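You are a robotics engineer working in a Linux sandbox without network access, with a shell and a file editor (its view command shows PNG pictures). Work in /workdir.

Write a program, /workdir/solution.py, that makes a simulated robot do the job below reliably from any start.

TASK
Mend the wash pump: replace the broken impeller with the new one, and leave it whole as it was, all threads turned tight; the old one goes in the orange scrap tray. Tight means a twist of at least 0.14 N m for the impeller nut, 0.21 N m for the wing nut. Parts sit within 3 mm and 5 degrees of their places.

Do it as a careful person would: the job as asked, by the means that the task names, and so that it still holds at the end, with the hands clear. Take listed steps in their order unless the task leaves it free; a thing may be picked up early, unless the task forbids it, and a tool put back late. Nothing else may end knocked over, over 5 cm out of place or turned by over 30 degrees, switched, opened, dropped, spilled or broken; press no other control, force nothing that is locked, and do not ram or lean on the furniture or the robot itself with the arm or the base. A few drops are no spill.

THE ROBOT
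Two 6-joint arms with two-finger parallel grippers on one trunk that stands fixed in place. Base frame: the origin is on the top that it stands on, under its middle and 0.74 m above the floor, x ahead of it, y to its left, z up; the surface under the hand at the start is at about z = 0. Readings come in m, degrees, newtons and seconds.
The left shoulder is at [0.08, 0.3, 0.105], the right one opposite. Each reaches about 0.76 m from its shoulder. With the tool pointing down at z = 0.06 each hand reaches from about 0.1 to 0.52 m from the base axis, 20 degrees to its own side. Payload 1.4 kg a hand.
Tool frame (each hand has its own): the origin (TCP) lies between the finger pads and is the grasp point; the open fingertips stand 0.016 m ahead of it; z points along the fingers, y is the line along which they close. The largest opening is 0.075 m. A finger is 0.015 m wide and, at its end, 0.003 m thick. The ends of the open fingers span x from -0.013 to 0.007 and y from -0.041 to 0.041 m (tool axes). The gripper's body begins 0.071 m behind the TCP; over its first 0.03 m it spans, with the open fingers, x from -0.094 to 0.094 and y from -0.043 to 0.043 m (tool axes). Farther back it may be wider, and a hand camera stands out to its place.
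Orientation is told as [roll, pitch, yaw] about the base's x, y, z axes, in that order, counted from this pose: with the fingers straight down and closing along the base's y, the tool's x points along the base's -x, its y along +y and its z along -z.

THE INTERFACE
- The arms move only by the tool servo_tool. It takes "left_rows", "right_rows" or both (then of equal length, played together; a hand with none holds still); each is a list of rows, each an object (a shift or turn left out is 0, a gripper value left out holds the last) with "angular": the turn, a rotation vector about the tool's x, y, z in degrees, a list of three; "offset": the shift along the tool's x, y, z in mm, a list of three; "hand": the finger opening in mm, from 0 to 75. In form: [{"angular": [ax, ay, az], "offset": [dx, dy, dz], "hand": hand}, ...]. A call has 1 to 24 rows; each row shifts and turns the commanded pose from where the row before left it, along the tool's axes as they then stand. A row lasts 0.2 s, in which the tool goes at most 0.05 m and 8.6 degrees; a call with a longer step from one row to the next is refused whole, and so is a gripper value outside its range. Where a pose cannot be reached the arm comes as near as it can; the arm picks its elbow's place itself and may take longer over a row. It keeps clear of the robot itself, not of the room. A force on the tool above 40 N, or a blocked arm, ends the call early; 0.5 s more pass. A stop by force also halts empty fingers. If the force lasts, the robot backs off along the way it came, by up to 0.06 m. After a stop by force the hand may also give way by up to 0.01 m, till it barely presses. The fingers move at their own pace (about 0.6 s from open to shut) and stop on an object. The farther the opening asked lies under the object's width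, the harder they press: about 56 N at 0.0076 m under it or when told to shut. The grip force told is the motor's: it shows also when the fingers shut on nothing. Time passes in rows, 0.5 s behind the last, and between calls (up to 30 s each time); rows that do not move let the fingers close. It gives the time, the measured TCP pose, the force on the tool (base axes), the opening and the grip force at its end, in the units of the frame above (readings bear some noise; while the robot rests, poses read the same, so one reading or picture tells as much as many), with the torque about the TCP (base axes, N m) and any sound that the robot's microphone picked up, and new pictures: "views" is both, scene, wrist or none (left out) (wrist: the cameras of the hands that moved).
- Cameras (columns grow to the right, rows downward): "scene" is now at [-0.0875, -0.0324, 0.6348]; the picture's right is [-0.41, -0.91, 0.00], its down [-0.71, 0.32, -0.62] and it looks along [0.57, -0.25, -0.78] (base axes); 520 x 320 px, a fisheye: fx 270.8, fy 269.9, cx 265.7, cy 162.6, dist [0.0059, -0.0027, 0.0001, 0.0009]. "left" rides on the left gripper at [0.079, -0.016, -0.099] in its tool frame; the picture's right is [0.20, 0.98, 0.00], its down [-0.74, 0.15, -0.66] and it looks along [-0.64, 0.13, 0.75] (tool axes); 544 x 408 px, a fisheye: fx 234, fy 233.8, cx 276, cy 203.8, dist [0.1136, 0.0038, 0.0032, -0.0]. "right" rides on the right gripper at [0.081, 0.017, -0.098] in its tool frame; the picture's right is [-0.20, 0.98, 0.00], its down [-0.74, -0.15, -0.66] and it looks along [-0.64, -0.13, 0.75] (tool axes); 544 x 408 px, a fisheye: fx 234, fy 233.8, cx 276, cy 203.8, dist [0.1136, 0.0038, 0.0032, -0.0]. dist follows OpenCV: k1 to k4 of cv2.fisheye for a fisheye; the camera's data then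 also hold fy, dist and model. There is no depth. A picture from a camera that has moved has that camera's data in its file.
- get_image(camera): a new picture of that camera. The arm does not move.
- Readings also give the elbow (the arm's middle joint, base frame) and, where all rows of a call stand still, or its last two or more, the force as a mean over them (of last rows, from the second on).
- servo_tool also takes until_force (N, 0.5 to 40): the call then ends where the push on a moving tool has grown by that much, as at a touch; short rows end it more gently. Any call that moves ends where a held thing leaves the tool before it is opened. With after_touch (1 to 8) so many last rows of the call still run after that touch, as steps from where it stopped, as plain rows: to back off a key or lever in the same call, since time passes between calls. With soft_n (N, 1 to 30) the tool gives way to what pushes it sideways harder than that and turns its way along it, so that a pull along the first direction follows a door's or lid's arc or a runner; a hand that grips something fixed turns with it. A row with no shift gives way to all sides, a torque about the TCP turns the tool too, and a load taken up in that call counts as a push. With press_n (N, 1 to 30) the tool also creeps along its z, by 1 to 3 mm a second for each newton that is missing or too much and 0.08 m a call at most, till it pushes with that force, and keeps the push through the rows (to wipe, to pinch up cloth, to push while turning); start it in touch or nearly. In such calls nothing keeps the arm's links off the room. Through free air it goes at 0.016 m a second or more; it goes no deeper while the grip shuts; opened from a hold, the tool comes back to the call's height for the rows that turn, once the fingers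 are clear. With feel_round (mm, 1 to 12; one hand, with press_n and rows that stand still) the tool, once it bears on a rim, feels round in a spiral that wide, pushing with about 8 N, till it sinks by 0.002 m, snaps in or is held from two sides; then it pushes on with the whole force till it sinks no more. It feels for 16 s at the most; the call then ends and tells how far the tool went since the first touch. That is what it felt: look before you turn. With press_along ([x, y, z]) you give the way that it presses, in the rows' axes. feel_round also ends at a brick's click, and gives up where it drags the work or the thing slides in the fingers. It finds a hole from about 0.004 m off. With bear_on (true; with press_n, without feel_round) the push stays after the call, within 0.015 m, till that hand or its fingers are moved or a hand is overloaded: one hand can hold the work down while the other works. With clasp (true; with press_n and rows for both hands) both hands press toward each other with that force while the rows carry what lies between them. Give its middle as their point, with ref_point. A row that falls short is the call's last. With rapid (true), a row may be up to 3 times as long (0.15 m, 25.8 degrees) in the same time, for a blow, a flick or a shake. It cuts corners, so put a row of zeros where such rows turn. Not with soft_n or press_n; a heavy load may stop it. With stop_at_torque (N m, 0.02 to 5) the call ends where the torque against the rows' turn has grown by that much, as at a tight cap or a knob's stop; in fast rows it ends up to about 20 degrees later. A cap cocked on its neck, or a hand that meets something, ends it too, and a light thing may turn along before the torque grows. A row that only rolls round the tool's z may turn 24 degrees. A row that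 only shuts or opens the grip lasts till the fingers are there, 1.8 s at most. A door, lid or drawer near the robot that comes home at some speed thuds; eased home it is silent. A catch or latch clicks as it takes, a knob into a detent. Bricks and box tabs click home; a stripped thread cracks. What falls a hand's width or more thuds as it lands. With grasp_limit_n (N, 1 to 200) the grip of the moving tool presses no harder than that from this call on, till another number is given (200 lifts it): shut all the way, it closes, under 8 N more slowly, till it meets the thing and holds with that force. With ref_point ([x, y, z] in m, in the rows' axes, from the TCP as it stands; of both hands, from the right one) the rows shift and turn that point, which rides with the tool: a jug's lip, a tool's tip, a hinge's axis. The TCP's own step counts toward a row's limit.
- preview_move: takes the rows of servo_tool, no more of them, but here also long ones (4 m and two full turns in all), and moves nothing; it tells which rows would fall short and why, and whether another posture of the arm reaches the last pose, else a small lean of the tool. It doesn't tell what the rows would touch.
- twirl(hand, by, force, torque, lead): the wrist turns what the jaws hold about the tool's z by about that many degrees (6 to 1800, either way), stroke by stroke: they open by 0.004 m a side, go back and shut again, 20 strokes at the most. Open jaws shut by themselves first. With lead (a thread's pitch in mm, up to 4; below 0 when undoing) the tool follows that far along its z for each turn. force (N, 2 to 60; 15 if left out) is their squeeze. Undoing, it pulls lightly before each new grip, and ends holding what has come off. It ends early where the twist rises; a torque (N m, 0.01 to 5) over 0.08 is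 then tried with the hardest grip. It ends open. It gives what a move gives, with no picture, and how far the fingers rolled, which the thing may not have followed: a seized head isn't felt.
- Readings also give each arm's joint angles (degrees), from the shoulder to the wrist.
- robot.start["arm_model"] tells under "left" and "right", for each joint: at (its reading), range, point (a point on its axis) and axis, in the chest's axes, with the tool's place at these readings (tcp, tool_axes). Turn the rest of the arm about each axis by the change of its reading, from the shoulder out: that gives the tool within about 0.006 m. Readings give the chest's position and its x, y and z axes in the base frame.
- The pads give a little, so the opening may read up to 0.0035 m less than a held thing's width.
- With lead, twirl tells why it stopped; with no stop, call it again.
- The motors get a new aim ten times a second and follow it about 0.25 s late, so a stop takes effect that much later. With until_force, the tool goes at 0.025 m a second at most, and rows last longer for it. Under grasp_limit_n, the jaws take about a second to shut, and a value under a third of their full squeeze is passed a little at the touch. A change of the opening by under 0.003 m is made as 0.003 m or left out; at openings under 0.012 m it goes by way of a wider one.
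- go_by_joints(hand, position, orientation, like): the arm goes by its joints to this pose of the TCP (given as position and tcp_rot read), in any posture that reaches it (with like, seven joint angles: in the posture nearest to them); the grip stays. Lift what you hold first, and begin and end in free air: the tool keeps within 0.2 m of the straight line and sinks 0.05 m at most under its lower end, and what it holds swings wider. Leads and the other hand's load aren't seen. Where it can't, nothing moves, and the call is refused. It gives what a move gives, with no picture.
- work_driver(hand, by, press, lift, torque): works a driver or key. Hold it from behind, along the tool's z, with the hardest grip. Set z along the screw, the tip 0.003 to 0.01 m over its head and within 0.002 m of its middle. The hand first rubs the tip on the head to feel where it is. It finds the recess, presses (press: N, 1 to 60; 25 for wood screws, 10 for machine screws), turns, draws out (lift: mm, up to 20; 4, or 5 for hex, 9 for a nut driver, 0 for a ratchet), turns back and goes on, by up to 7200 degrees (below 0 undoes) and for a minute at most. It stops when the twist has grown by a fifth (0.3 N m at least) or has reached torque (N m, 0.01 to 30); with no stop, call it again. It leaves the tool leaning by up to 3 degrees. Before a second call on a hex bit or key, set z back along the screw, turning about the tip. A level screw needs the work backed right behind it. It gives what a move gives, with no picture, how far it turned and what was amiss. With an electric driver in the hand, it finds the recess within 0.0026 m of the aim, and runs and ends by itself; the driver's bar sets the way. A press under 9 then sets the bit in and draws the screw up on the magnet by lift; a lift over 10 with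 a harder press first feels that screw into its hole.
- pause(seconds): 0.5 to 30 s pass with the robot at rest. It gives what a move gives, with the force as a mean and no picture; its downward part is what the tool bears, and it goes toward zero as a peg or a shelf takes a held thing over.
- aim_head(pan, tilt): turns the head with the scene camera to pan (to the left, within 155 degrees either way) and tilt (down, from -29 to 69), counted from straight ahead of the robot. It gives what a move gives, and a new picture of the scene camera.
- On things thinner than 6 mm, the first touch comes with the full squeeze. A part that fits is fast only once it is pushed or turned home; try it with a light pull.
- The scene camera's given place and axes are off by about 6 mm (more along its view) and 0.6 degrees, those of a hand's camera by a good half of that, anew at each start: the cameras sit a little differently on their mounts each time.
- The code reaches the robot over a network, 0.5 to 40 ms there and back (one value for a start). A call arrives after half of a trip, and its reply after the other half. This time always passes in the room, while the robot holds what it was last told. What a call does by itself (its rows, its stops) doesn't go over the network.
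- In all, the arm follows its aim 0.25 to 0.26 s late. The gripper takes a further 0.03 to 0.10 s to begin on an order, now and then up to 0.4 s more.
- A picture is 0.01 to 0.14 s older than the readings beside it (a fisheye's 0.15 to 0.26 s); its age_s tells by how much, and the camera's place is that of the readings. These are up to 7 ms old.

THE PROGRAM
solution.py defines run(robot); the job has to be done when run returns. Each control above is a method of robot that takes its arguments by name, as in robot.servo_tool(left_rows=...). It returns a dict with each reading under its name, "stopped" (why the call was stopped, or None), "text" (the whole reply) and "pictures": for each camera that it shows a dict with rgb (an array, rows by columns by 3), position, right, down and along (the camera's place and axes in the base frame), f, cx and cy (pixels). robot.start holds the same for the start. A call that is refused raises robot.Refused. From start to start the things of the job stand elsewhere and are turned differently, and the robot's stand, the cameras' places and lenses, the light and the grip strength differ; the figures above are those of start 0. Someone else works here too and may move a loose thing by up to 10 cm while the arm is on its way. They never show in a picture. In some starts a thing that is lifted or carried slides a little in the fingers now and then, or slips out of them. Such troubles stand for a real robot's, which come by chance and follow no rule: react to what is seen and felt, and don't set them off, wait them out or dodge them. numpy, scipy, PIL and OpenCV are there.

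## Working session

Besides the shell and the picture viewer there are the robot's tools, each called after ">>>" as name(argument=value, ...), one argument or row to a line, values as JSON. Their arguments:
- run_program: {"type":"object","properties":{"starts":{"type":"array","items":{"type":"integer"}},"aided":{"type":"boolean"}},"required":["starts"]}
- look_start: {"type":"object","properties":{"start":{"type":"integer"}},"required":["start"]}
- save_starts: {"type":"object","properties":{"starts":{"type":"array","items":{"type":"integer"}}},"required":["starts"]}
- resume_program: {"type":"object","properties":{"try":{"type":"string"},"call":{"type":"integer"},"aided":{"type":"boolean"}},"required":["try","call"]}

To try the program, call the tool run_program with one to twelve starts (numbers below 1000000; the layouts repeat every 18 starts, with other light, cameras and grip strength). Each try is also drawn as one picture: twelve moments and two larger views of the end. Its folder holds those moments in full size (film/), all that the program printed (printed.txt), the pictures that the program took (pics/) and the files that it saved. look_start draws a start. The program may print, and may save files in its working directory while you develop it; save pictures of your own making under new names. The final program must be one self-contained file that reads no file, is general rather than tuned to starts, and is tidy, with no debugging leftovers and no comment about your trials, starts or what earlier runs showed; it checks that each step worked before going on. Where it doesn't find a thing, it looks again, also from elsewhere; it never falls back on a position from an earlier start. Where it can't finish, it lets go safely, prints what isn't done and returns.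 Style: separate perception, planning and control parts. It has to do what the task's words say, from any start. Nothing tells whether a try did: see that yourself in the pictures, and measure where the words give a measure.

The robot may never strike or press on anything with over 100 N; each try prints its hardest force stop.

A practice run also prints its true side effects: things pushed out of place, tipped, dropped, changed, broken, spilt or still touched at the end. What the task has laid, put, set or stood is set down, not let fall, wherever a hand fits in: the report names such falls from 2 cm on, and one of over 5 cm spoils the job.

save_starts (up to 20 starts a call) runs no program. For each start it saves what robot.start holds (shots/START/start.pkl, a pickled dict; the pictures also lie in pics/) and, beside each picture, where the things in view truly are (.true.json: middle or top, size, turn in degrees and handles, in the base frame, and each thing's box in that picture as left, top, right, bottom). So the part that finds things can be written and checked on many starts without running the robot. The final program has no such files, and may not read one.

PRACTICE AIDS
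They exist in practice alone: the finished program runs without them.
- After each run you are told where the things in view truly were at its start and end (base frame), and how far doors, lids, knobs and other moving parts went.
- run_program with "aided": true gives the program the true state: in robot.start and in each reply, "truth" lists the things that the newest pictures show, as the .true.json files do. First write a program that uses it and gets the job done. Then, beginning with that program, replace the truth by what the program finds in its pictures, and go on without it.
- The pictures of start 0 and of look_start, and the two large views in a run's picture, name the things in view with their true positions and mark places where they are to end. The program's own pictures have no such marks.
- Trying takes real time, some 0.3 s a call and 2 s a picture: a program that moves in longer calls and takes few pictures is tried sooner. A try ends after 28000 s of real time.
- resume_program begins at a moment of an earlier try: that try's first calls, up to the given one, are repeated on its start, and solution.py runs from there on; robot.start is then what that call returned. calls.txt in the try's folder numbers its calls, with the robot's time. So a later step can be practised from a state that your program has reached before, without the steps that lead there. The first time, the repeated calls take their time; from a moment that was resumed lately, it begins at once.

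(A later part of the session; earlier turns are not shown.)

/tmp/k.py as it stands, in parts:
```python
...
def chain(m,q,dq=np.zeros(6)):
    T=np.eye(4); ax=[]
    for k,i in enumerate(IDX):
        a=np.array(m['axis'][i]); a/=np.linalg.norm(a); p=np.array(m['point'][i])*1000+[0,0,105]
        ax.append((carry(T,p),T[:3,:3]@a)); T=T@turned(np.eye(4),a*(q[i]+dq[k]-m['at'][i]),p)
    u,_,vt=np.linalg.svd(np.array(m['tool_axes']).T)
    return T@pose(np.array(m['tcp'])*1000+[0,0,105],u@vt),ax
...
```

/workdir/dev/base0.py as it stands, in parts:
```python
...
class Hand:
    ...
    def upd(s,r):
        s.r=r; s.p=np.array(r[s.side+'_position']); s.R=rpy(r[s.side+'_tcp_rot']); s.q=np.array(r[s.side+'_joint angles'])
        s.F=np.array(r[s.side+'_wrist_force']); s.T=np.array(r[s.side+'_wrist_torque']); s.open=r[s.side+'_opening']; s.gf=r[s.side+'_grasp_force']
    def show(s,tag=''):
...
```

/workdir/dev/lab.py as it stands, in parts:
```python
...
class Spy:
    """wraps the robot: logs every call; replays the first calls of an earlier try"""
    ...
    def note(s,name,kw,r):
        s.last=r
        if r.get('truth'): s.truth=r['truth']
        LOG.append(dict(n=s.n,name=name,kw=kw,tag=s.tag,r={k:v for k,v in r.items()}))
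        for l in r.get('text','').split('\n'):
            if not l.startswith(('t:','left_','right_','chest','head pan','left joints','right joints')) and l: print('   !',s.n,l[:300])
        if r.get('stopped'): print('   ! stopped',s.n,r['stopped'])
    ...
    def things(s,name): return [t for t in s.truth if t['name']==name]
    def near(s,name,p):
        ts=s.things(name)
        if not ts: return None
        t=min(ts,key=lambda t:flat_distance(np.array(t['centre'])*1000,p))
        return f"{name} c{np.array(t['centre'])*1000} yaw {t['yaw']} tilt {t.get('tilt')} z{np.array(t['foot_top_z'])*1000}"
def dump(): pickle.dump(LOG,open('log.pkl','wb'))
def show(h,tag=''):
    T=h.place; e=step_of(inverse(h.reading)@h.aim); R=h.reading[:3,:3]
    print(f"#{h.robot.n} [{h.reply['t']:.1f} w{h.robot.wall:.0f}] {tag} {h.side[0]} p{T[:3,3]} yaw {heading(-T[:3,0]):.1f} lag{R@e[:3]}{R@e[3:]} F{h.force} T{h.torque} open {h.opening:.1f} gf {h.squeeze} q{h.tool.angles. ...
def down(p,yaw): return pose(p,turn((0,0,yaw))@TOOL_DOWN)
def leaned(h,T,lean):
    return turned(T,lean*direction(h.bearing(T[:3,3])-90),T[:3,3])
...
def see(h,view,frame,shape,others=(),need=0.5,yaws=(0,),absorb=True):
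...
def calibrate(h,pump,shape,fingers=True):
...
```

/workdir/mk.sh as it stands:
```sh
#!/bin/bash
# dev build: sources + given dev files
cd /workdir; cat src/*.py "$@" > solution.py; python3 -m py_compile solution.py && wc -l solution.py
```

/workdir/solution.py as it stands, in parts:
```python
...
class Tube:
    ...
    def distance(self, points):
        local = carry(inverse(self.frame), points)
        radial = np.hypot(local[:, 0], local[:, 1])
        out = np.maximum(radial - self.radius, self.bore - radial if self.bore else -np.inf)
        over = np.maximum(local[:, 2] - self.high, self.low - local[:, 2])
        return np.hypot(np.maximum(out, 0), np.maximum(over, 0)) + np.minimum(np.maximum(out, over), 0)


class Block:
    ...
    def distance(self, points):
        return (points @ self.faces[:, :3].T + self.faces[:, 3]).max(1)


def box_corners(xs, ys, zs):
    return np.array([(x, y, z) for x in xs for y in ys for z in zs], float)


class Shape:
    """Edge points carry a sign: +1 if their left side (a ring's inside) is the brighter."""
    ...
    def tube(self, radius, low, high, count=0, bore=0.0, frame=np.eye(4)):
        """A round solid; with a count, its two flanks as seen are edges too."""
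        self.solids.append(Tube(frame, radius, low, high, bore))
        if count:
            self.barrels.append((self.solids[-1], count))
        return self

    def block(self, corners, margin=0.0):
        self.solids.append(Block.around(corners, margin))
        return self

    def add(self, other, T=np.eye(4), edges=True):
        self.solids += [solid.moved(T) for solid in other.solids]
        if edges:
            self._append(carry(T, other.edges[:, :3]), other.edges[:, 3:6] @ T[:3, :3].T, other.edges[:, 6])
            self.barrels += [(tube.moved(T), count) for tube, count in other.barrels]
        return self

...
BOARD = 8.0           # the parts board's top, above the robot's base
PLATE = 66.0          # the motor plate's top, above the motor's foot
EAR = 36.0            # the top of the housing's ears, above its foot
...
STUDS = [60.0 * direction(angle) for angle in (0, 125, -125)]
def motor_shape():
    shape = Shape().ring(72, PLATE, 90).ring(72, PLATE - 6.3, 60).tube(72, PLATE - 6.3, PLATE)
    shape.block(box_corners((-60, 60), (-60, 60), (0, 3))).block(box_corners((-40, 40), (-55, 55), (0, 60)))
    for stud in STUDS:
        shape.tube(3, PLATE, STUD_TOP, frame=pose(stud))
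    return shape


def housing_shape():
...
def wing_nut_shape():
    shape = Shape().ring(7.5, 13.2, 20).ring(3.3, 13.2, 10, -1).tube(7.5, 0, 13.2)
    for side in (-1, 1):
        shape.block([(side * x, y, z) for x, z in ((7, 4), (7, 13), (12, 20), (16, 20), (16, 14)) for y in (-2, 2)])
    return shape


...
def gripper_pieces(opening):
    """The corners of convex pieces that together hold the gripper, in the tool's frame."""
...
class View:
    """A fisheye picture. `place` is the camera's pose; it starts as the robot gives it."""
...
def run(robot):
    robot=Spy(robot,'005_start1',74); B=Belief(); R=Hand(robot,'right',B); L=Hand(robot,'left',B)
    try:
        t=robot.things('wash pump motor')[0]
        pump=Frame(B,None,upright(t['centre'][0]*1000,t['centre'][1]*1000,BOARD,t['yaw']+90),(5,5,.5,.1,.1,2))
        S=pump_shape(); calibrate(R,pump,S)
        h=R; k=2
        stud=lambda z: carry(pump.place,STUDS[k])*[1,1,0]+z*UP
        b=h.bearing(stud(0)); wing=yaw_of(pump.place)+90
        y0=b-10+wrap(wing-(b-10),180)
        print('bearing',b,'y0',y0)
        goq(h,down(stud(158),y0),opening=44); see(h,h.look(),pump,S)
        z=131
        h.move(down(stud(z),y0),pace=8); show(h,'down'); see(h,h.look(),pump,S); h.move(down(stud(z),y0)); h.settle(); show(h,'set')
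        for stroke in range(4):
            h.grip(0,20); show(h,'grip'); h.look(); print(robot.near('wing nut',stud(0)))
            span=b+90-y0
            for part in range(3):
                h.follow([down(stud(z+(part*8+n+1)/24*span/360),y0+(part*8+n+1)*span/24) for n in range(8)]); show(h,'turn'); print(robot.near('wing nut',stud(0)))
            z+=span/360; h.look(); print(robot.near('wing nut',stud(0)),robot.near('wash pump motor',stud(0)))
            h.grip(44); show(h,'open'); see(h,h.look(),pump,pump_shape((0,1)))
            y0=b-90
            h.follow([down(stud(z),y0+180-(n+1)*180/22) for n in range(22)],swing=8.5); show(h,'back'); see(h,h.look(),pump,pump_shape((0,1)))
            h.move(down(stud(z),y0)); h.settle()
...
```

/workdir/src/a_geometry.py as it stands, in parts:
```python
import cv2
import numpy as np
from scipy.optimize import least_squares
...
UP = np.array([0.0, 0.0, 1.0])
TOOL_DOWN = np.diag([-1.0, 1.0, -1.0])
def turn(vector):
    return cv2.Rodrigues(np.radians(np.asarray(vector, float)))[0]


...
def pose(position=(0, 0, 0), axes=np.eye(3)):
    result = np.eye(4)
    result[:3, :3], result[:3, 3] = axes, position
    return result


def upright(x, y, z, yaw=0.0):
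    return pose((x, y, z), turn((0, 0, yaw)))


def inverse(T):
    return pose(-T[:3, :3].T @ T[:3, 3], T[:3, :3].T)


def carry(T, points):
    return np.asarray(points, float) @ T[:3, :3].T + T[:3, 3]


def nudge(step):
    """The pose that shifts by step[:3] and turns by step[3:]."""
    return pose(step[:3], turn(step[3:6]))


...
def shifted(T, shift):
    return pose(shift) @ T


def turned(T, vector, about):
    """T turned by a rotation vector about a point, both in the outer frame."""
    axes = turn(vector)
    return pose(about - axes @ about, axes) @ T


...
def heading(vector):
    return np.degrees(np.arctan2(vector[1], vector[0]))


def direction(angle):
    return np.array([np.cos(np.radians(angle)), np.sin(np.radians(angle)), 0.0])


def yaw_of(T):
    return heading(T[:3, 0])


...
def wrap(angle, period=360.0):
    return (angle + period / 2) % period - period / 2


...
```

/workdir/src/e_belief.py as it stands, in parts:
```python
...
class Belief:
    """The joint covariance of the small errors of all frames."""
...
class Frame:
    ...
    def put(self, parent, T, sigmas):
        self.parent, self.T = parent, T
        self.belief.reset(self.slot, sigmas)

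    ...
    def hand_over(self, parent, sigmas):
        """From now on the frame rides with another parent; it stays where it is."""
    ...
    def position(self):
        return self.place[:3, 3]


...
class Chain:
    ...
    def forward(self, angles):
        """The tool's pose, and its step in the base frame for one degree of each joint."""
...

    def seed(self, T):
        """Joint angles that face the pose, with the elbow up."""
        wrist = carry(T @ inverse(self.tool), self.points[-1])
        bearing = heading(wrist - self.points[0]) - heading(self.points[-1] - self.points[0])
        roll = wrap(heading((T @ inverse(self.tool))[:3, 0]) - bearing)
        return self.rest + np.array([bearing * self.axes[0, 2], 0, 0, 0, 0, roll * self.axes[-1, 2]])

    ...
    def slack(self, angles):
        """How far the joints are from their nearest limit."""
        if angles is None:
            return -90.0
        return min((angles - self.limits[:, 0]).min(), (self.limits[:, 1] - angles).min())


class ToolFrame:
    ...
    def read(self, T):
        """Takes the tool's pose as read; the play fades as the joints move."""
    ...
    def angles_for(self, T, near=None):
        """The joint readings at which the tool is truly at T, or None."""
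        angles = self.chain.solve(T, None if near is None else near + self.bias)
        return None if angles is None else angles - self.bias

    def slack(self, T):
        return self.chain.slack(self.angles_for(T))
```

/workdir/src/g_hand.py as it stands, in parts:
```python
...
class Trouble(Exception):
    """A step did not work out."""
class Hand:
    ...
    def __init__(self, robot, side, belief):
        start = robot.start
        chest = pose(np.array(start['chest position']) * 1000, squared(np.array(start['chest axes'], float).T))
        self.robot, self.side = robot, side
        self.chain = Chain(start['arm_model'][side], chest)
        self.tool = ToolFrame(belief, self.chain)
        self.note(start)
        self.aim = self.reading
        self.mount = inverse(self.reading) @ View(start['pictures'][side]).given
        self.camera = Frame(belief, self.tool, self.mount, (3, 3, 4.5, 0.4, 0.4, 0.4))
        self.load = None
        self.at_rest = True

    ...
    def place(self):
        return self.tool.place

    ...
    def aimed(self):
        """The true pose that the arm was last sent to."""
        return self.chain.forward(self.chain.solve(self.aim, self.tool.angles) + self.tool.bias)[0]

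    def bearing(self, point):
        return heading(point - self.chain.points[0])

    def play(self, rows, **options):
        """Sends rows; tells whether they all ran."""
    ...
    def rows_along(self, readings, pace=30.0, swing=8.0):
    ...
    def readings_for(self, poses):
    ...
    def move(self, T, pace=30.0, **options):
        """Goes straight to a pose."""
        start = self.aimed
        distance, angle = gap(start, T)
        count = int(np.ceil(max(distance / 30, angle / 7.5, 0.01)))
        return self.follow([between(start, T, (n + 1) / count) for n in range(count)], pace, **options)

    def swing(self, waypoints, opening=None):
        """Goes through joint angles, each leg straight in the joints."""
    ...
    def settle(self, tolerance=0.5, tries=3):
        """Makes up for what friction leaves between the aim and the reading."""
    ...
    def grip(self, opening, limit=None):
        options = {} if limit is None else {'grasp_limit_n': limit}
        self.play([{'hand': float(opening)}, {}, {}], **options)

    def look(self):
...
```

View /workdir/v/a.png

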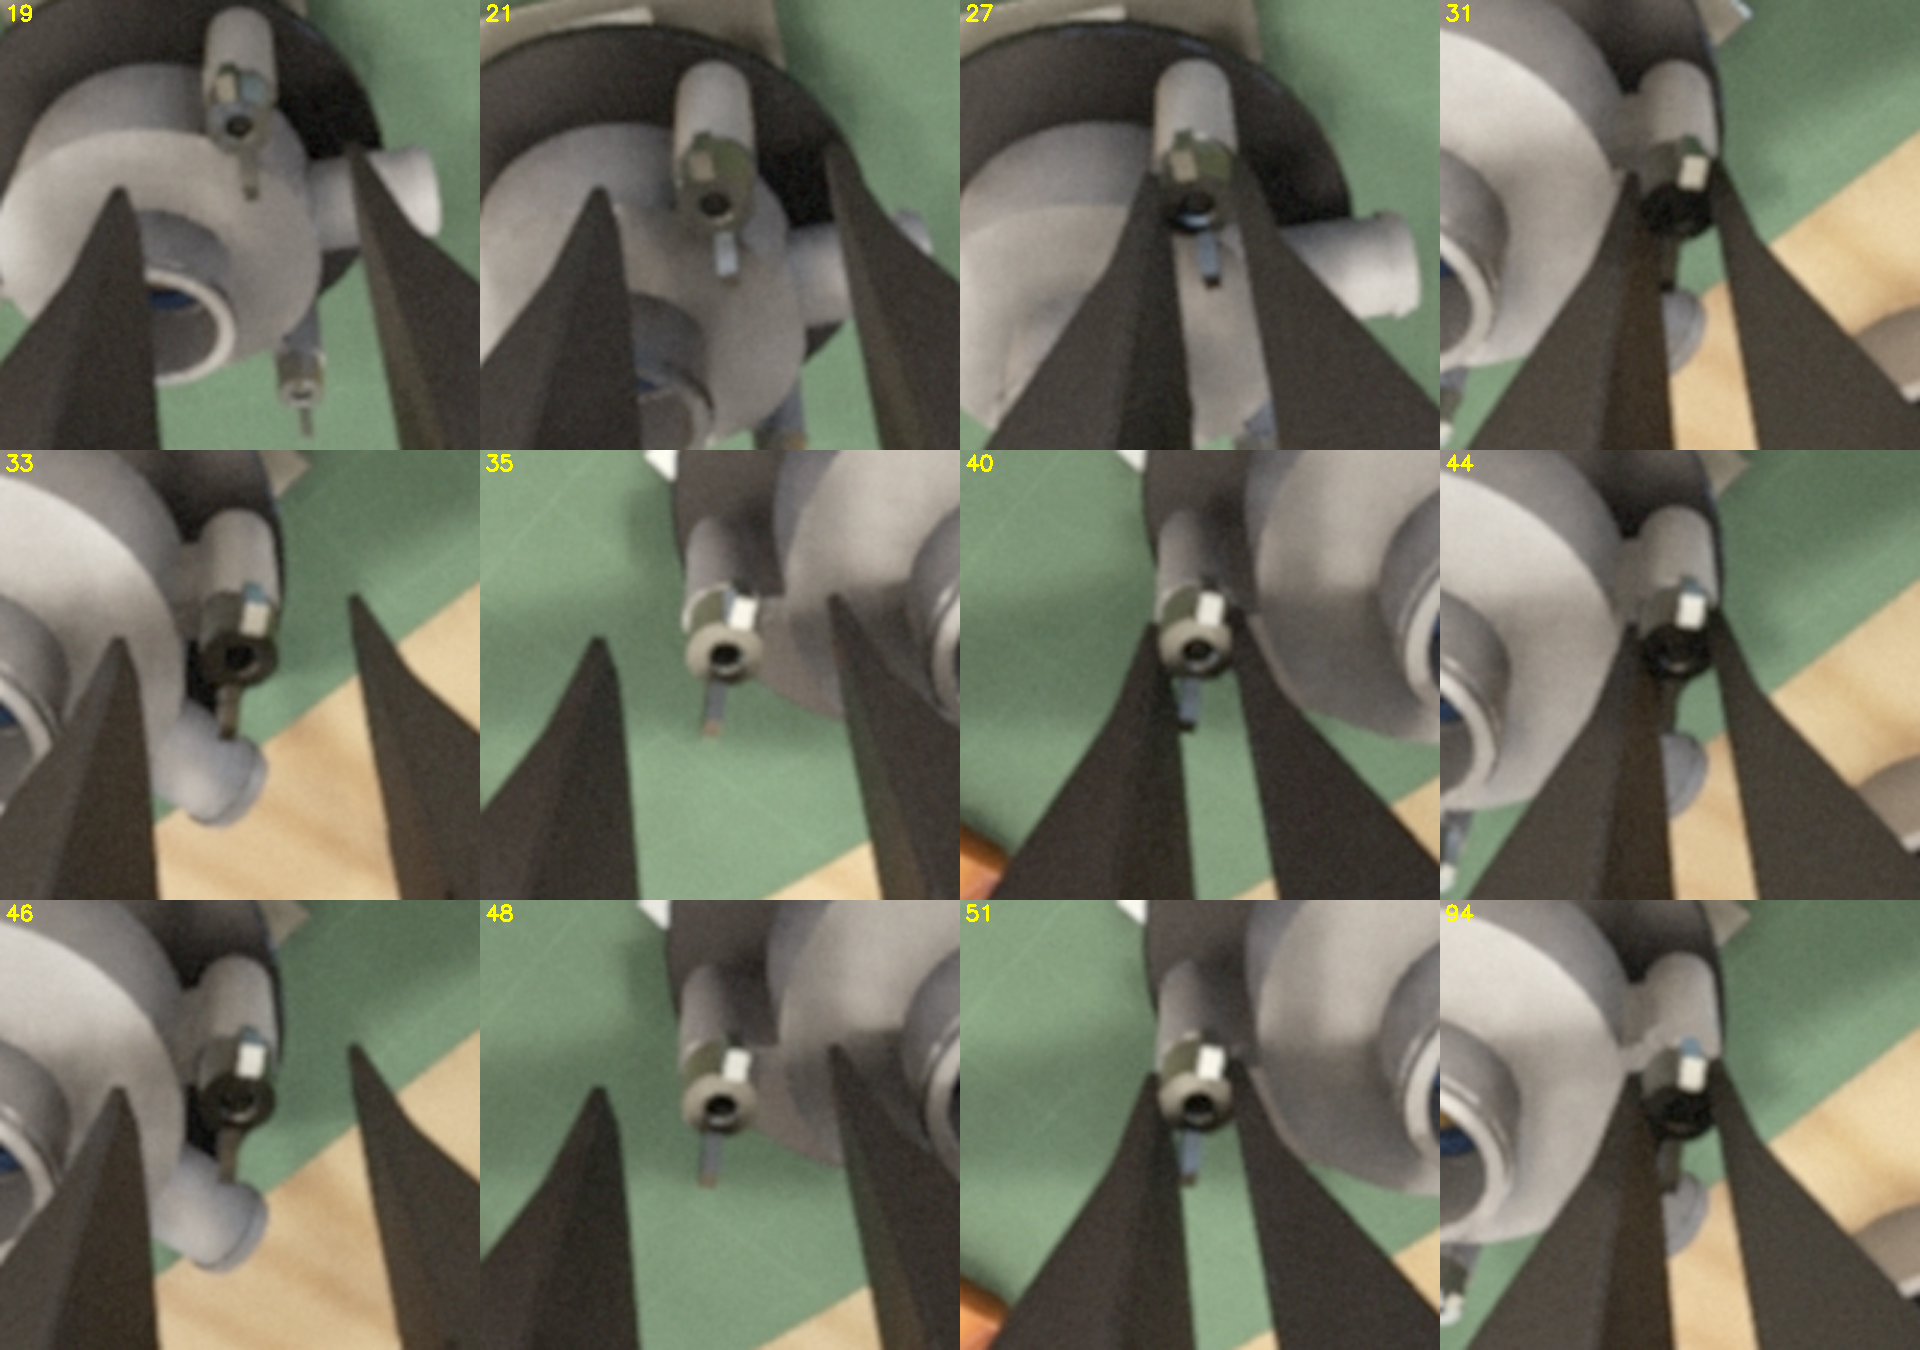

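```bash
cd /workdir; cat > src/f_planning.py <<'EOF'
# ======================================================================================
# Planning: poses that the arm reaches, and ways that keep the gripper clear
# ======================================================================================

def down(position, yaw):
    """The tool pointing straight down, with its camera looking towards `yaw`."""
    return pose(position, turn((0, 0, yaw)) @ TOOL_DOWN)


def tool_yaw(T):
    return heading(T[:3, 1]) - 90


def pitched(T, angle, about):
    """T turned about the line along which the fingers close."""
    return turned(T, -angle * T[:3, 1], about)


def leaned_to_reach(tool, T, slack=3.0):
    """T with the fingers leaning away from the arm's base as far as the wrist needs it."""
    axis = direction(tool.chain.bearing(T[:3, 3]) - 90)
    for lean in range(0, 55, 3):
        candidate = turned(T, lean * axis, T[:3, 3])
        if tool.slack(candidate) >= slack:
            return candidate
    return None


def pitched_to_reach(tool, T, about, slack=1.0):
    """T pitched about a gripped point as far as the wrist needs it."""
    outward = np.sign(np.cos(np.radians(tool_yaw(T) - tool.chain.bearing(about))))
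    for pitch in range(13):
        candidate = pitched(T, outward * pitch, about)
        if tool.slack(candidate) >= slack:
            return candidate
    return T


def skin(corners, spacing=7.0):
    """Points all over the convex hull of some corners."""
    points = []
    for triangle in corners[ConvexHull(corners).simplices]:
        count = int(np.linalg.norm(triangle - np.roll(triangle, 1, 0), axis=1).max() / spacing) + 1
        shares = np.array([(a, b, count - a - b) for a in range(count + 1) for b in range(count + 1 - a)])
        points.append(shares @ triangle / count)
    points = np.vstack([corners] + points)
    return points[np.unique(np.round(points / (0.6 * spacing)), axis=0, return_index=True)[1]]


@lru_cache(maxsize=None)
def gripper_points(opening):
    spacings = (4, 8, 4, 8, 14, 14)
    return np.vstack([skin(piece, spacing) for piece, spacing in zip(gripper_pieces(opening), spacings)])


def clearance(points, T, obstacles):
    return obstacles.distance(carry(T, points)).min()


def route(tool, start, goal, points, obstacles, margin=14.0):
    """Joint angles from pose to pose, over as low an arch as keeps the points clear, or None."""
    first, last = tool.angles_for(start, tool.angles), tool.angles_for(goal)
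    if tool.chain.slack(last) < 0:
        return None
    needed = min(margin, clearance(points, start, obstacles) - 1, clearance(points, goal, obstacles) - 1)

    def above(T, height):
        if T[2, 3] > height - 5:
            return []
        T = leaned_to_reach(tool, shifted(T, (0, 0, height - T[2, 3])))
        return [None if T is None else tool.angles_for(T)]

    def is_clear(a, b):
        count = int(np.abs(b - a).max() / 3) + 2
        poses = (tool.chain.forward(a + (b - a) * share + tool.bias)[0] for share in np.linspace(0, 1, count))
        return all(clearance(points, T, obstacles) >= needed for T in poses)

    for height in (0, 60, 100, 140, 170, 200, 230, 260):
        waypoints = above(start, height) + above(goal, height) + [last]
        if all(angles is not None for angles in waypoints) and all(map(is_clear, [first] + waypoints, waypoints)):
            return waypoints
    return None


EOF
python3 - <<'EOF'
p='/workdir/src/a_geometry.py'; s=open(p).read()
s=s.replace('import cv2\n','from functools import lru_cache\n\nimport cv2\n',1); open(p,'w').write(s)
p='/workdir/src/e_belief.py'; s=open(p).read()
s=s.replace('''    def seed(self, T):''','''    def bearing(self, point):
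        return heading(point - self.points[0])

    def seed(self, T):''')
s=s.replace("bearing = heading(wrist - self.points[0]) - heading(self.points[-1] - self.points[0])","bearing = self.bearing(wrist) - self.bearing(self.points[-1])")
open(p,'w').write(s)
p='/workdir/src/g_hand.py'; s=open(p).read()
s=s.replace("        return heading(point - self.chain.points[0])","        return self.chain.bearing(point)")
open(p,'w').write(s)
p='/workdir/dev/lab.py'; s=open(p).read()
s=s.replace("def down(p,yaw): return pose(p,turn((0,0,yaw))@TOOL_DOWN)\n","")
s=s.replace("'left joints','right joints')","'left joints','right joints','taken')")
open(p,'w').write(s)
EOF
cat > dev/t6.py <<'EOF'
class Thing(Frame):
    def __init__(s,B,name,shape,parent,T,sig):
        super().__init__(B,parent,T,sig); s.name,s.shape=name,shape
THINGS=[]
def obstacles(skip=()):
    s=Shape().block(box_corners((-200,900),(-900,900),(-50,BOARD))).tube(50,0,700)
    s.block(box_corners((500,700),(-400,400),(0,270)))
    for t in THINGS:
        if t not in skip and not isinstance(t.parent,ToolFrame): s.add(t.shape,t.place,False)
    return s
def shape_points(shape):
    P=[shape.edges[:,:3]]
    for s in shape.solids:
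        if isinstance(s,Tube): P.append(carry(s.frame,[s.radius*direction(a)+z*UP for a in range(0,360,20) for z in (s.low,s.high)]))
    return np.vstack(P)
def travel(h,T,opening=None):
    pts=gripper_points(int(max(h.opening,opening or 0)))
    if h.load: pts=np.vstack([pts,carry(h.load.T,shape_points(h.load.shape))])
    t0=time.process_time(); w=route(h.tool,h.aimed,T,pts,obstacles())
    print('   route',None if w is None else len(w),round(time.process_time()-t0,2))
    if w is None: raise Trouble('no route')
    return h.swing(w,opening)
def whole(pump,skip=()):
    s=Shape().add(pump.shape)
    for t in THINGS:
        if t.parent is pump and t not in skip: s.add(t.shape,t.T)
    return s
def see_pump(h,pump,skip=(),**kw):
    return see(h,h.look(),pump,whole(pump,skip),others=[(h.load,h.load.shape)] if h.load else [],**kw)
def stroke_rows(h,centre,y0,y1,rise,step):
    n=int(np.ceil(abs(y1-y0)/step)); P=[]
    for k in range(n):
        c=centre+UP*rise*(k+1)/n; P.append(pitched_to_reach(h.tool,down(c,y0+(y1-y0)*(k+1)/n),c-10*UP))
    return h.rows_along(h.readings_for(P),40,25.5 if step>8.5 else 8.5)
def unscrew(h,pump,nut):
    robot=h.robot; b=h.bearing(nut.position); G=19.5
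    y0=b-30+wrap(yaw_of(nut.place)-(b-30),180)
    at=lambda dz=0: nut.position+(G+dz)*UP
    T=lambda y,dz=0: pitched_to_reach(h.tool,down(at(dz),y),at(dz)-10*UP)
    travel(h,leaned_to_reach(h.tool,down(at(28),y0)),opening=44); see_pump(h,pump)
    h.move(T(y0),pace=10); see_pump(h,pump); h.move(T(y0)); h.settle(); show(h,'at nut'); turned_by=0
    for stroke in range(20):
        y1=b+95 if stroke==0 else y0+180
        if y1-y0<50: y1=y0+25
        rise=(y1-y0)/360; rows=[{'hand':0.0 if stroke==0 else 11.0}]
        rows+=stroke_rows(h,at(),y0,y1,rise,7.5 if stroke==0 else 22.5)+[{}]
        nut.T=nut.T@upright(0,0,rise,y1-y0); turned_by+=y1-y0
        if turned_by>6*360:
            h.play(rows,rapid=True); h.move(T(y1,4)); show(h,f'pull {turned_by:.0f}'); print(robot.near('wing nut',nut.position))
            if h.place[2,3]>at(2.3)[2] and h.force[2]>-4: break
            rows=h.rows_along(h.readings_for([T(y1)]))+[{}]
        y0=y1-180
        rows+=[{'hand':42.0}]+stroke_rows(h,at(),y1,y0,0,22.5)+[{}]
        h.play(rows+[{}]*(stroke%4==0),rapid=True); show(h,'stroke'); print(robot.near('wing nut',nut.position),f'believed {yaw_of(nut.place):.0f}')
        if stroke%4==0: see_pump(h,pump,(nut,)); h.move(T(y0)); h.settle(0.7,1)
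    nut.put(h.tool,inverse(T(y1))@nut.place,(.5,.3,.7,2,2,5)); h.load=nut
    h.move(T(y1,12),pace=6); show(h,'off'); h.look()
    h.move(leaned_to_reach(h.tool,down(at(0)*[1,1,0]+165*UP,y1))); h.look()
def set_down(h,spot,yaw=None,gap_=0):
    part=h.load
    want=lambda y,dz: upright(spot[0],spot[1],BOARD+dz,y)@inverse(part.T)
    y=yaw if yaw is not None else h.bearing(spot)-(tool_yaw(inverse(part.T)))
    travel(h,want(y,25)); h.look(); show(h,'hover')
    h.move(want(y,5)); h.settle(.8,1); show(h,'near')
    for dz in (-1.5,-3.5,-5.5,-7.5):
        ok=h.move(want(y,dz),pace=3,until_force=12); show(h,f'down {dz}'); print(h.robot.near(part.name,spot),'believed',part.position)
        if not ok or h.force[2]>4: break
    h.look(); w=h.opening
    h.grip(min(75,w+24)); show(h,'released'); T=part.place; part.put(None,upright(T[0,3],T[1,3],BOARD,yaw_of(T)),(1.5,1.5,.3,.3,.3,5)); h.load=None
    h.look(); h.move(shifted(h.place,(0,0,35))); h.look(); print(h.robot.near(part.name,spot),'believed',part.position)
def park(h): travel(h,leaned_to_reach(h.tool,down((300,(1 if h.side=='left' else -1)*370,150),0)))
def run(robot):
    robot=Spy(robot,*REPLAY); B=Belief(); R=Hand(robot,'right',B); L=Hand(robot,'left',B)
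    try:
        t=robot.things('wash pump motor')[0]
        pump=Thing(B,'wash pump motor',motor_shape(),None,upright(t['centre'][0]*1000,t['centre'][1]*1000,BOARD,t['yaw']+90),(3,3,.5,.1,.1,1))
        housing=Thing(B,'pump housing',housing_shape(),pump,pose((0,0,PLATE)),(.2,.2,.1,.1,.1,.2))
        nuts=[Thing(B,'wing nut',wing_nut_shape(),pump,upright(*(s+(PLATE+EAR)*UP),90),(.1,.1,.1,.1,.1,5)) for s in STUDS]
        THINGS.extend([pump,housing]+nuts); py=pump.position[1]
        for t in robot.things('orange scrap tray')+robot.things('new impeller'):
            THINGS.append(Thing(B,t['name'],Shape().tube(t['size'][0]*600,0,t['size'][2]*1000),None,pose((t['centre'][0]*1000,t['centre'][1]*1000,8)),np.ones(6)))
        calibrate(R,pump,whole(pump)); unscrew(R,pump,nuts[2]); set_down(R,np.array([370,py-130,0]))
        if py<-20: unscrew(R,pump,nuts[0]); set_down(R,np.array([370,py-190,0]))
        park(R); calibrate(L,pump,whole(pump))
        unscrew(L,pump,nuts[1]); set_down(L,np.array([380,py+330,0]))
        if py>=-20: unscrew(L,pump,nuts[0]); set_down(L,np.array([380,py+270,0]))
        h=L; b=h.bearing(pump.position); c=lambda dz=0: housing.position+(57+dz)*UP
        for lean in range(0,45,2):
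            T=lambda dz=0: pitched(down(c(dz),b),lean,c(dz))
            if h.tool.slack(T(60))>2: break
        print('lean',lean)
        travel(h,T(35),opening=70); see_pump(h,pump); h.move(T(),pace=10); see_pump(h,pump); h.move(T()); h.settle(); show(h,'at neck'); h.look()
        h.grip(0,40); show(h,'grip'); h.look(); T0=h.place
        housing.hand_over(h.tool,(.3,.3,.3,.3,.3,.3)); h.load=housing
        for dz in (5,20,40,58):
            h.move(shifted(T0,(0,0,dz)),pace=5); show(h,f'lift {dz}'); v=h.look(); print(robot.near('pump housing',pump.position),robot.near('wash pump motor',pump.position))
            see(h,v,housing,housing.shape)
        THINGS.append(Thing(B,'guide ring',Shape().tube(38,0,34),pump,pose((0,0,PLATE)),np.ones(6)))
        set_down(h,np.array([310,py+175,0]),0)
        for h in (L,R):
            b=h.bearing(pump.position)
            for a,z,yaw in [(0,170,0),(0,145,-70),(0,145,70),(-30,140,20),(0,145,-110),(0,145,110)]:
                travel(h,leaned_to_reach(h.tool,down(pump.position*[1,1,0]+a*direction(b+yaw)+z*UP,b+yaw)),opening=75); robot.tag='ring'; see(h,h.look(),pump,whole(pump)); robot.tag=''
            park(h)
        robot.get_image(camera='scene')
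    finally: dump()
REPLAY=()
EOF
./mk.sh dev/lab.py dev/t6.py
cat > dev/fake.py <<'EOF'
"""A kinematic stand-in for the robot, to catch slips of the pen before a real try."""
import pickle,json,sys,numpy as np
G={}; exec(open('/workdir/solution.py').read(),G)
globals().update({k:v for k,v in G.items() if not k.startswith('__')})
class Fake:
    class Refused(Exception): pass
    def __init__(s,n):
        s.start=pickle.load(open(f'/workdir/shots/{n}/start.pkl','rb')); s.start['truth']=json.load(open(f'/workdir/shots/{n}/pics/000_scene.true.json'))['things']
        s.r={k:v for k,v in s.start.items() if k!='pictures'}; s.T={}; s.M={}; s.t=0
        for h in ('left','right'):
            s.T[h]=pose(np.array(s.r[h+'_position'])*1000,Rotation.from_euler('xyz',s.r[h+'_tcp_rot'],degrees=True).as_matrix()@TOOL_DOWN); s.M[h]=inverse(s.T[h])@View(s.start['pictures'][h]).given
    def reply(s):
        for h,T in s.T.items(): s.r[h+'_position']=T[:3,3]/1000; s.r[h+'_tcp_rot']=Rotation.from_matrix(T[:3,:3]@TOOL_DOWN).as_euler('xyz',degrees=True)
        s.r['t']=s.t; s.r['text']=''; return dict(s.r)
    def servo_tool(s,**kw):
        for h in s.T:
            rows=kw.get(h+'_rows',[]); assert len(rows)<=24; k=3 if kw.get('rapid') else 1
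            for r in rows:
                o,a=r.get('offset',[0,0,0]),r.get('angular',[0,0,0]); assert np.linalg.norm(o)<=50*k and np.linalg.norm(a)<=8.6*k,r
                s.T[h]=s.T[h]@nudge(np.r_[o,a]); s.t+=.2
                if 'hand' in r: assert 0<=r['hand']<=75; s.r[h+'_opening']=max(r['hand'],13)/1000; s.t+=.3
        s.t+=.5; return s.reply()
    def get_image(s,camera):
        p=dict(s.start['pictures'][camera]); p['rgb']=np.full_like(p['rgb'],90)
        if camera in s.T:
            C=s.T[camera]@s.M[camera]; p.update(position=C[:3,3]/1000,right=C[:3,0],down=C[:3,1],along=C[:3,2])
        return dict(s.reply(),pictures={camera:p})
import os; os.chdir('/tmp'); G['run'](Fake(int(sys.argv[1])))
EOF
for s in 0 1 5; do python3 dev/fake.py $s 2>&1 | grep -v -e 'see sup' -e 'wing nut c' -e stroke -e mount -e fingers -e dq | cut -c1-200 | tail -32; done
```

```text
1105 solution.py
#91 [192.2 w0] down -1.5 r p[ 370. -290.   26.] yaw 1.8 lag[0. 0. 0.][ 0. -0.  0.] F[ 0.5 -0.6  0.1] T[ 0.02 -0.01  0.02] open 13.0 gf 0.1 q[  2.  21. 102.  57.  90.   0.]
#92 [193.3 w0] down -3.5 r p[ 370. -290.   24.] yaw 1.8 lag[0. 0. 0.][0. 0. 0.] F[ 0.5 -0.6  0.1] T[ 0.02 -0.01  0.02] open 13.0 gf 0.1 q[  2.  22. 102.  56.  90.   0.]
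#93 [194.4 w0] down -5.5 r p[ 370. -290.   22.] yaw 1.8 lag[0. 0. 0.][ 0. -0.  0.] F[ 0.5 -0.6  0.1] T[ 0.02 -0.01  0.02] open 13.0 gf 0.1 q[  2.  22. 102.  56.  90.   0.]
#94 [195.5 w0] down -7.5 r p[ 370. -290.   20.] yaw 1.8 lag[0. 0. 0.][0. 0. 0.] F[ 0.5 -0.6  0.1] T[ 0.02 -0.01  0.02] open 13.0 gf 0.1 q[  2.  22. 103.  55.  90.   0.]
#96 [196.9 w0] released r p[ 370. -290.   20.] yaw 1.8 lag[0. 0. 0.][0. 0. 0.] F[ 0.5 -0.6  0.1] T[ 0.02 -0.01  0.02] open 37.0 gf 0.1 q[  2.  22. 103.  55.  90.   0.]
   route 1 0.03
#108 [209.9 w0] cal l p[251.06 -82.11 190.  ] yaw -63.5 lag[-0. -0. -0.][-0. -0. -0.] F[-0.8 -0.5 -0.2] T[ 0.01  0.   -0.02] open 75.0 gf 0.1 q[63. 34. 45. 83. 90.  0.]
#110 [213.0 w0] cal l p[255.53 -91.05 175.  ] yaw -143.7 lag[-0. -0.  0.][ 0.  0. -0.] F[-0.8 -0.5 -0.2] T[ 0.01  0.   -0.02] open 75.0 gf 0.1 q[ 69.  32.  53.  83.  91. -74.]
#112 [216.1 w0] cal l p[251.06 -82.11 165.  ] yaw -63.5 lag[-0. -0. -0.][-0. -0. -0.] F[-0.8 -0.5 -0.2] T[ 0.01  0.   -0.02] open 75.0 gf 0.1 q[63. 36. 46. 83. 90.  0.]
#114 [219.2 w0] cal l p[255.53 -91.05 175.  ] yaw 16.8 lag[-0. -0. -0.][-0. -0. -0.] F[-0.8 -0.5 -0.2] T[ 0.01  0.   -0.02] open 75.0 gf 0.1 q[57. 32. 53. 83. 89. 74.]
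#116 [221.5 w0] cal l p[242.12 -64.22 185.  ] yaw -32.7 lag[-0. -0.  0.][ 0. -0. -0.] F[-0.8 -0.5 -0.2] T[ 0.01  0.   -0.02] open 75.0 gf 0.1 q[60. 30. 52. 84. 89. 27.]
   route 1 0.06
#122 [226.9 w0] at nut l p[225.59 -50.5  129.49] yaw -90.0 lag[-0. -0.  0.][-0. -0. -0.] F[-0.8 -0.5 -0.2] T[ 0.01  0.   -0.02] open 44.0 gf 0.1 q[ 67.  35.  57.  86.  89. -23.]
#143 [298.2 w0] pull 2280 l p[225.59 -50.85 139.83] yaw 30.2 lag[-0. -0. -0.][-0. -0. -0.] F[-0.8 -0.5 -0.2] T[ 0.01  0.   -0.02] open 13.0 gf 0.1 q[58. 26. 69. 85. 90. 88.]
#144 [299.5 w0] off l p[227.09 -49.98 151.68] yaw 30.2 lag[-0. -0. -0.][-0. -0. -0.] F[-0.8 -0.5 -0.2] T[ 0.01  0.   -0.02] open 13.0 gf 0.1 q[54. 27. 67. 87. 80. 84.]
   route 1 0.09
#149 [304.3 w0] hover l p[380.  230.   52.5] yaw -12.4 lag[ 0. -0. -0.][ 0. -0. -0.] F[-0.8 -0.5 -0.2] T[ 0.01  0.   -0.02] open 13.0 gf 0.1 q[12. 23. 93. 64. 90.  0.]
#150 [305.4 w0] near l p[380.  230.   32.5] yaw -12.4 lag[ 0. -0. -0.][-0. -0. -0.] F[-0.8 -0.5 -0.2] T[ 0.01  0.   -0.02] open 13.0 gf 0.1 q[12. 25. 96. 60. 90.  0.]
#151 [306.9 w0] down -1.5 l p[380. 230.  26.] yaw -12.4 lag[ 0. -0. -0.][-0. -0. -0.] F[-0.8 -0.5 -0.2] T[ 0.01  0.   -0.02] open 13.0 gf 0.1 q[12. 25. 97. 58. 90.  0.]
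#152 [308.0 w0] down -3.5 l p[380. 230.  24.] yaw -12.4 lag[ 0. -0. -0.][-0. -0. -0.] F[-0.8 -0.5 -0.2] T[ 0.01  0.   -0.02] open 13.0 gf 0.1 q[12. 25. 97. 58. 90.  0.]
#153 [309.1 w0] down -5.5 l p[380. 230.  22.] yaw -12.4 lag[ 0. -0. -0.][-0. -0. -0.] F[-0.8 -0.5 -0.2] T[ 0.01  0.   -0.02] open 13.0 gf 0.1 q[12. 25. 97. 57. 90.  0.]
#154 [310.2 w0] down -7.5 l p[380. 230.  20.] yaw -12.4 lag[ 0. -0. -0.][-0. -0. -0.] F[-0.8 -0.5 -0.2] T[ 0.01  0.   -0.02] open 13.0 gf 0.1 q[12. 25. 98. 57. 90.  0.]
#156 [311.6 w0] released l p[380. 230.  20.] yaw -12.4 lag[ 0. -0. -0.][-0. -0. -0.] F[-0.8 -0.5 -0.2] T[ 0.01  0.   -0.02] open 37.0 gf 0.1 q[12. 25. 98. 57. 90.  0.]
lean 20
   route None 0.14
Traceback (most recent call last):
  File "/workdir/dev/fake.py", line 28, in <module>
    import os; os.chdir('/tmp'); G['run'](Fake(int(sys.argv[1])))
                                 ~~~~~~~~^^^^^^^^^^^^^^^^^^^^^^^^
  File "<string>", line 1090, in run
  File "<string>", line 1019, in travel
Trouble: no route
pump housing c[253.   0. 104.] yaw -90.0 tilt 0 z[ 74. 134.] wash pump motor c[260.   0.  65.] yaw -90.0 tilt 0 z[  8. 121.]
#174 [332.0 w0] lift 40 l p[260.     0.   170.99] yaw -56.3 lag[-0.  0. -0.][ 0. -0. -0.] F[-0.3 -1.1 -0.1] T[ 0.   -0.02  0.  ] open 13.0 gf 0.0 q[56. 20. 70. 78. 90. -0.]
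pump housing c[253.   0. 104.] yaw -90.0 tilt 0 z[ 74. 134.] wash pump motor c[260.   0.  65.] yaw -90.0 tilt 0 z[  8. 121.]
#176 [333.7 w0] lift 58 l p[260.     0.   188.99] yaw -56.3 lag[-0.  0. -0.][ 0. -0. -0.] F[-0.3 -1.1 -0.1] T[ 0.   -0.02  0.  ] open 13.0 gf 0.0 q[56. 21. 64. 83. 90. -0.]
pump housing c[253.   0. 104.] yaw -90.0 tilt 0 z[ 74. 134.] wash pump motor c[260.   0.  65.] yaw -90.0 tilt 0 z[  8. 121.]
   route 3 0.14
#179 [337.2 w0] hover l p[310. 175.  90.] yaw -56.3 lag[ 0.  0. -0.][ 0. -0. -0.] F[-0.3 -1.1 -0.1] T[ 0.   -0.02  0.  ] open 13.0 gf 0.0 q[ 27.   1. 111.  58.  84. -28.]
#180 [338.3 w0] near l p[310. 175.  70.] yaw -56.3 lag[ 0.  0. -0.][ 0. -0. -0.] F[-0.3 -1.1 -0.1] T[ 0.   -0.02  0.  ] open 13.0 gf 0.0 q[ 27.   1. 115.  53.  84. -28.]
#181 [339.8 w0] down -1.5 l p[310.  175.   63.5] yaw -56.3 lag[ 0.  0. -0.][ 0. -0. -0.] F[-0.3 -1.1 -0.1] T[ 0.   -0.02  0.  ] open 13.0 gf 0.0 q[ 27.   2. 116.  52.  84. -28.]
pump housing c[253.   0. 104.] yaw -90.0 tilt 0 z[ 74. 134.] believed [310.  175.    6.5]
#182 [340.9 w0] down -3.5 l p[310.  175.   61.5] yaw -56.3 lag[ 0.  0. -0.][ 0. -0. -0.] F[-0.3 -1.1 -0.1] T[ 0.   -0.02  0.  ] open 13.0 gf 0.0 q[ 27.   2. 116.  51.  84. -28.]
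pump housing c[253.   0. 104.] yaw -90.0 tilt 0 z[ 74. 134.] believed [310.  175.    4.5]
#183 [342.0 w0] down -5.5 l p[310.  175.   59.5] yaw -56.3 lag[ 0.  0. -0.][ 0. -0. -0.] F[-0.3 -1.1 -0.1] T[ 0.   -0.02  0.  ] open 13.0 gf 0.0 q[ 27.   2. 117.  51.  84. -28.]
pump housing c[253.   0. 104.] yaw -90.0 tilt 0 z[ 74. 134.] believed [310.  175.    2.5]
#184 [343.1 w0] down -7.5 l p[310.  175.   57.5] yaw -56.3 lag[ 0.  0. -0.][ 0. -0. -0.] F[-0.3 -1.1 -0.1] T[ 0.   -0.02  0.  ] open 13.0 gf 0.0 q[ 27.   2. 117.  50.  84. -28.]
pump housing c[253.   0. 104.] yaw -90.0 tilt 0 z[ 74. 134.] believed [310.  175.    0.5]
#186 [344.5 w0] released l p[310.  175.   57.5] yaw -56.3 lag[ 0.  0. -0.][ 0. -0. -0.] F[-0.3 -1.1 -0.1] T[ 0.   -0.02  0.  ] open 37.0 gf 0.0 q[ 27.   2. 117.  50.  84. -28.]
pump housing c[253.   0. 104.] yaw -90.0 tilt 0 z[ 74. 134.] believed [310. 175.   8.]
   route 1 0.05
   route 1 0.08
   route 1 0.16
   route 1 0.07
   route 3 0.38
   route 3 0.28
   route 3 0.19
   route 1 0.09
   route 1 0.08
   route 1 0.15
   route 1 0.06
   route 3 0.43
   route 3 0.29
   route 3 0.18
#50 [103.9 w0] down -1.5 r p[370. -80.  26.] yaw 35.4 lag[ 0.  0. -0.][-0. -0. -0.] F[ 0.3  0.4 -0.2] T[-0.02 -0.02  0.03] open 13.0 gf 0.1 q[35. 37. 79. 65. 90. -0.]
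#51 [105.0 w0] down -3.5 r p[370. -80.  24.] yaw 35.4 lag[ 0. -0. -0.][-0. -0. -0.] F[ 0.3  0.4 -0.2] T[-0.02 -0.02  0.03] open 13.0 gf 0.1 q[35. 37. 79. 64. 90. -0.]
#52 [106.1 w0] down -5.5 r p[370. -80.  22.] yaw 35.4 lag[ 0. -0. -0.][-0. -0. -0.] F[ 0.3  0.4 -0.2] T[-0.02 -0.02  0.03] open 13.0 gf 0.1 q[35. 37. 79. 64. 90. -0.]
#53 [107.2 w0] down -7.5 r p[370. -80.  20.] yaw 35.4 lag[ 0.  0. -0.][ 0. -0. -0.] F[ 0.3  0.4 -0.2] T[-0.02 -0.02  0.03] open 13.0 gf 0.1 q[35. 37. 80. 63. 90. -0.]
#55 [108.6 w0] released r p[370. -80.  20.] yaw 35.4 lag[ 0.  0. -0.][ 0. -0. -0.] F[ 0.3  0.4 -0.2] T[-0.02 -0.02  0.03] open 37.0 gf 0.1 q[35. 37. 80. 63. 90. -0.]
   route 2 0.12
#67 [122.6 w0] cal l p[247.5   65.61 190.  ] yaw -51.3 lag[ 0. -0. -0.][ 0. -0. -0.] F[0.5 0.9 0.5] T[0.   0.02 0.  ] open 75.0 gf 0.1 q[51. 10. 77. 84. 90. -0.]
#69 [125.7 w0] cal l p[253.75  57.81 175.  ] yaw -131.3 lag[-0. -0. -0.][ 0. -0. -0.] F[0.5 0.9 0.5] T[0.   0.02 0.  ] open 75.0 gf 0.1 q[ 59.  10.  82.  86.  90. -72.]
#71 [128.8 w0] cal l p[247.5   65.61 165.  ] yaw -51.3 lag[ 0. -0. -0.][-0. -0. -0.] F[0.5 0.9 0.5] T[0.   0.02 0.  ] open 75.0 gf 0.1 q[51. 15. 78. 85. 90. -0.]
#73 [131.9 w0] cal l p[253.75  57.81 175.  ] yaw 28.7 lag[-0. -0. -0.][-0.  0.  0.] F[0.5 0.9 0.5] T[0.   0.02 0.  ] open 75.0 gf 0.1 q[43. 10. 82. 86. 90. 72.]
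#75 [134.2 w0] cal l p[235.    81.22 185.  ] yaw -21.2 lag[-0. -0. -0.][-0. -0. -0.] F[0.5 0.9 0.5] T[0.   0.02 0.  ] open 75.0 gf 0.1 q[47.  6. 84. 84. 90. 26.]
   route 1 0.07
#81 [140.0 w0] at nut l p[225.59  99.15 129.5 ] yaw -90.0 lag[ 0. -0. -0.][ 0.  0. -0.] F[0.5 0.9 0.5] T[0.   0.02 0.  ] open 44.0 gf 0.1 q[ 56.   5.  98.  77.  90. -34.]
#102 [211.5 w0] pull 2295 l p[225.59  99.15 139.87] yaw 44.5 lag[ 0. -0. -0.][ 0. -0.  0.] F[0.5 0.9 0.5] T[0.   0.02 0.  ] open 13.0 gf 0.1 q[ 41.  -3. 104.  79.  90.  85.]
#103 [212.8 w0] off l p[225.59  99.15 151.87] yaw 44.5 lag[ 0. -0. -0.][-0.  0.  0.] F[0.5 0.9 0.5] T[0.   0.02 0.  ] open 13.0 gf 0.1 q[ 41.  -2. 101.  82.  90.  85.]
   route 1 0.07
#108 [217.4 w0] hover l p[380.  380.   52.5] yaw 14.0 lag[ 0.  0. -0.][-0.  0. -0.] F[0.5 0.9 0.5] T[0.   0.02 0.  ] open 13.0 gf 0.1 q[-14.  24.  92.  64.  90.  -0.]
#109 [218.5 w0] near l p[380.  380.   32.5] yaw 14.0 lag[ 0.  0. -0.][-0. -0.  0.] F[0.5 0.9 0.5] T[0.   0.02 0.  ] open 13.0 gf 0.1 q[-14.  25.  95.  60.  90.  -0.]
#110 [220.0 w0] down -1.5 l p[380. 380.  26.] yaw 14.0 lag[ 0.  0. -0.][-0. -0.  0.] F[0.5 0.9 0.5] T[0.   0.02 0.  ] open 13.0 gf 0.1 q[-14.  26.  96.  58.  90.  -0.]
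#111 [221.1 w0] down -3.5 l p[380. 380.  24.] yaw 14.0 lag[ 0.  0. -0.][-0. -0.  0.] F[0.5 0.9 0.5] T[0.   0.02 0.  ] open 13.0 gf 0.1 q[-14.  26.  96.  58.  90.  -0.]
#112 [222.2 w0] down -5.5 l p[380. 380.  22.] yaw 14.0 lag[ 0.  0. -0.][-0. -0.  0.] F[0.5 0.9 0.5] T[0.   0.02 0.  ] open 13.0 gf 0.1 q[-14.  26.  97.  58.  90.  -0.]
#113 [223.3 w0] down -7.5 l p[380. 380.  20.] yaw 14.0 lag[ 0.  0. -0.][-0. -0.  0.] F[0.5 0.9 0.5] T[0.   0.02 0.  ] open 13.0 gf 0.1 q[-14.  26.  97.  57.  90.  -0.]
#115 [224.7 w0] released l p[380. 380.  20.] yaw 14.0 lag[ 0.  0. -0.][-0. -0.  0.] F[0.5 0.9 0.5] T[0.   0.02 0.  ] open 37.0 gf 0.1 q[-14.  26.  97.  57.  90.  -0.]
   route None 0.15
Traceback (most recent call last):
  File "/workdir/dev/fake.py", line 28, in <module>
    import os; os.chdir('/tmp'); G['run'](Fake(int(sys.argv[1])))
                                 ~~~~~~~~^^^^^^^^^^^^^^^^^^^^^^^^
  File "<string>", line 1084, in run
  File "<string>", line 1038, in unscrew
  File "<string>", line 1019, in travel
Trouble: no route
```

```bash
cd /workdir; python3 - <<'EOF'
p='/workdir/dev/t6.py'; s=open(p).read()
s=s.replace("    if w is None: raise Trouble('no route')","""    if w is None:
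        print('no route',h.aimed[:3,3],T[:3,3],clearance(pts,h.aimed,obstacles()),clearance(pts,T,obstacles()),h.tool.angles_for(T)); raise Trouble('no route')""")
open(p,'w').write(s)
EOF
./mk.sh dev/lab.py dev/t6.py; for s in 0 5; do python3 dev/fake.py $s 2>&1 | grep 'no route'; done
```

```text
1106 solution.py
no route [380. 230.  55.] [ 260. -100.  166.] 17.048241199591075 19.913703120744522 [63.45 34.19 50.26 75.56 90.    0.  ]
Trouble: no route
no route [380. 380.  55.] [320.   50.  157.5] 16.18890267855255 15.354971973913916 [ 48.7   22.28  69.98  81.75  90.5  -41.32]
Trouble: no route
```

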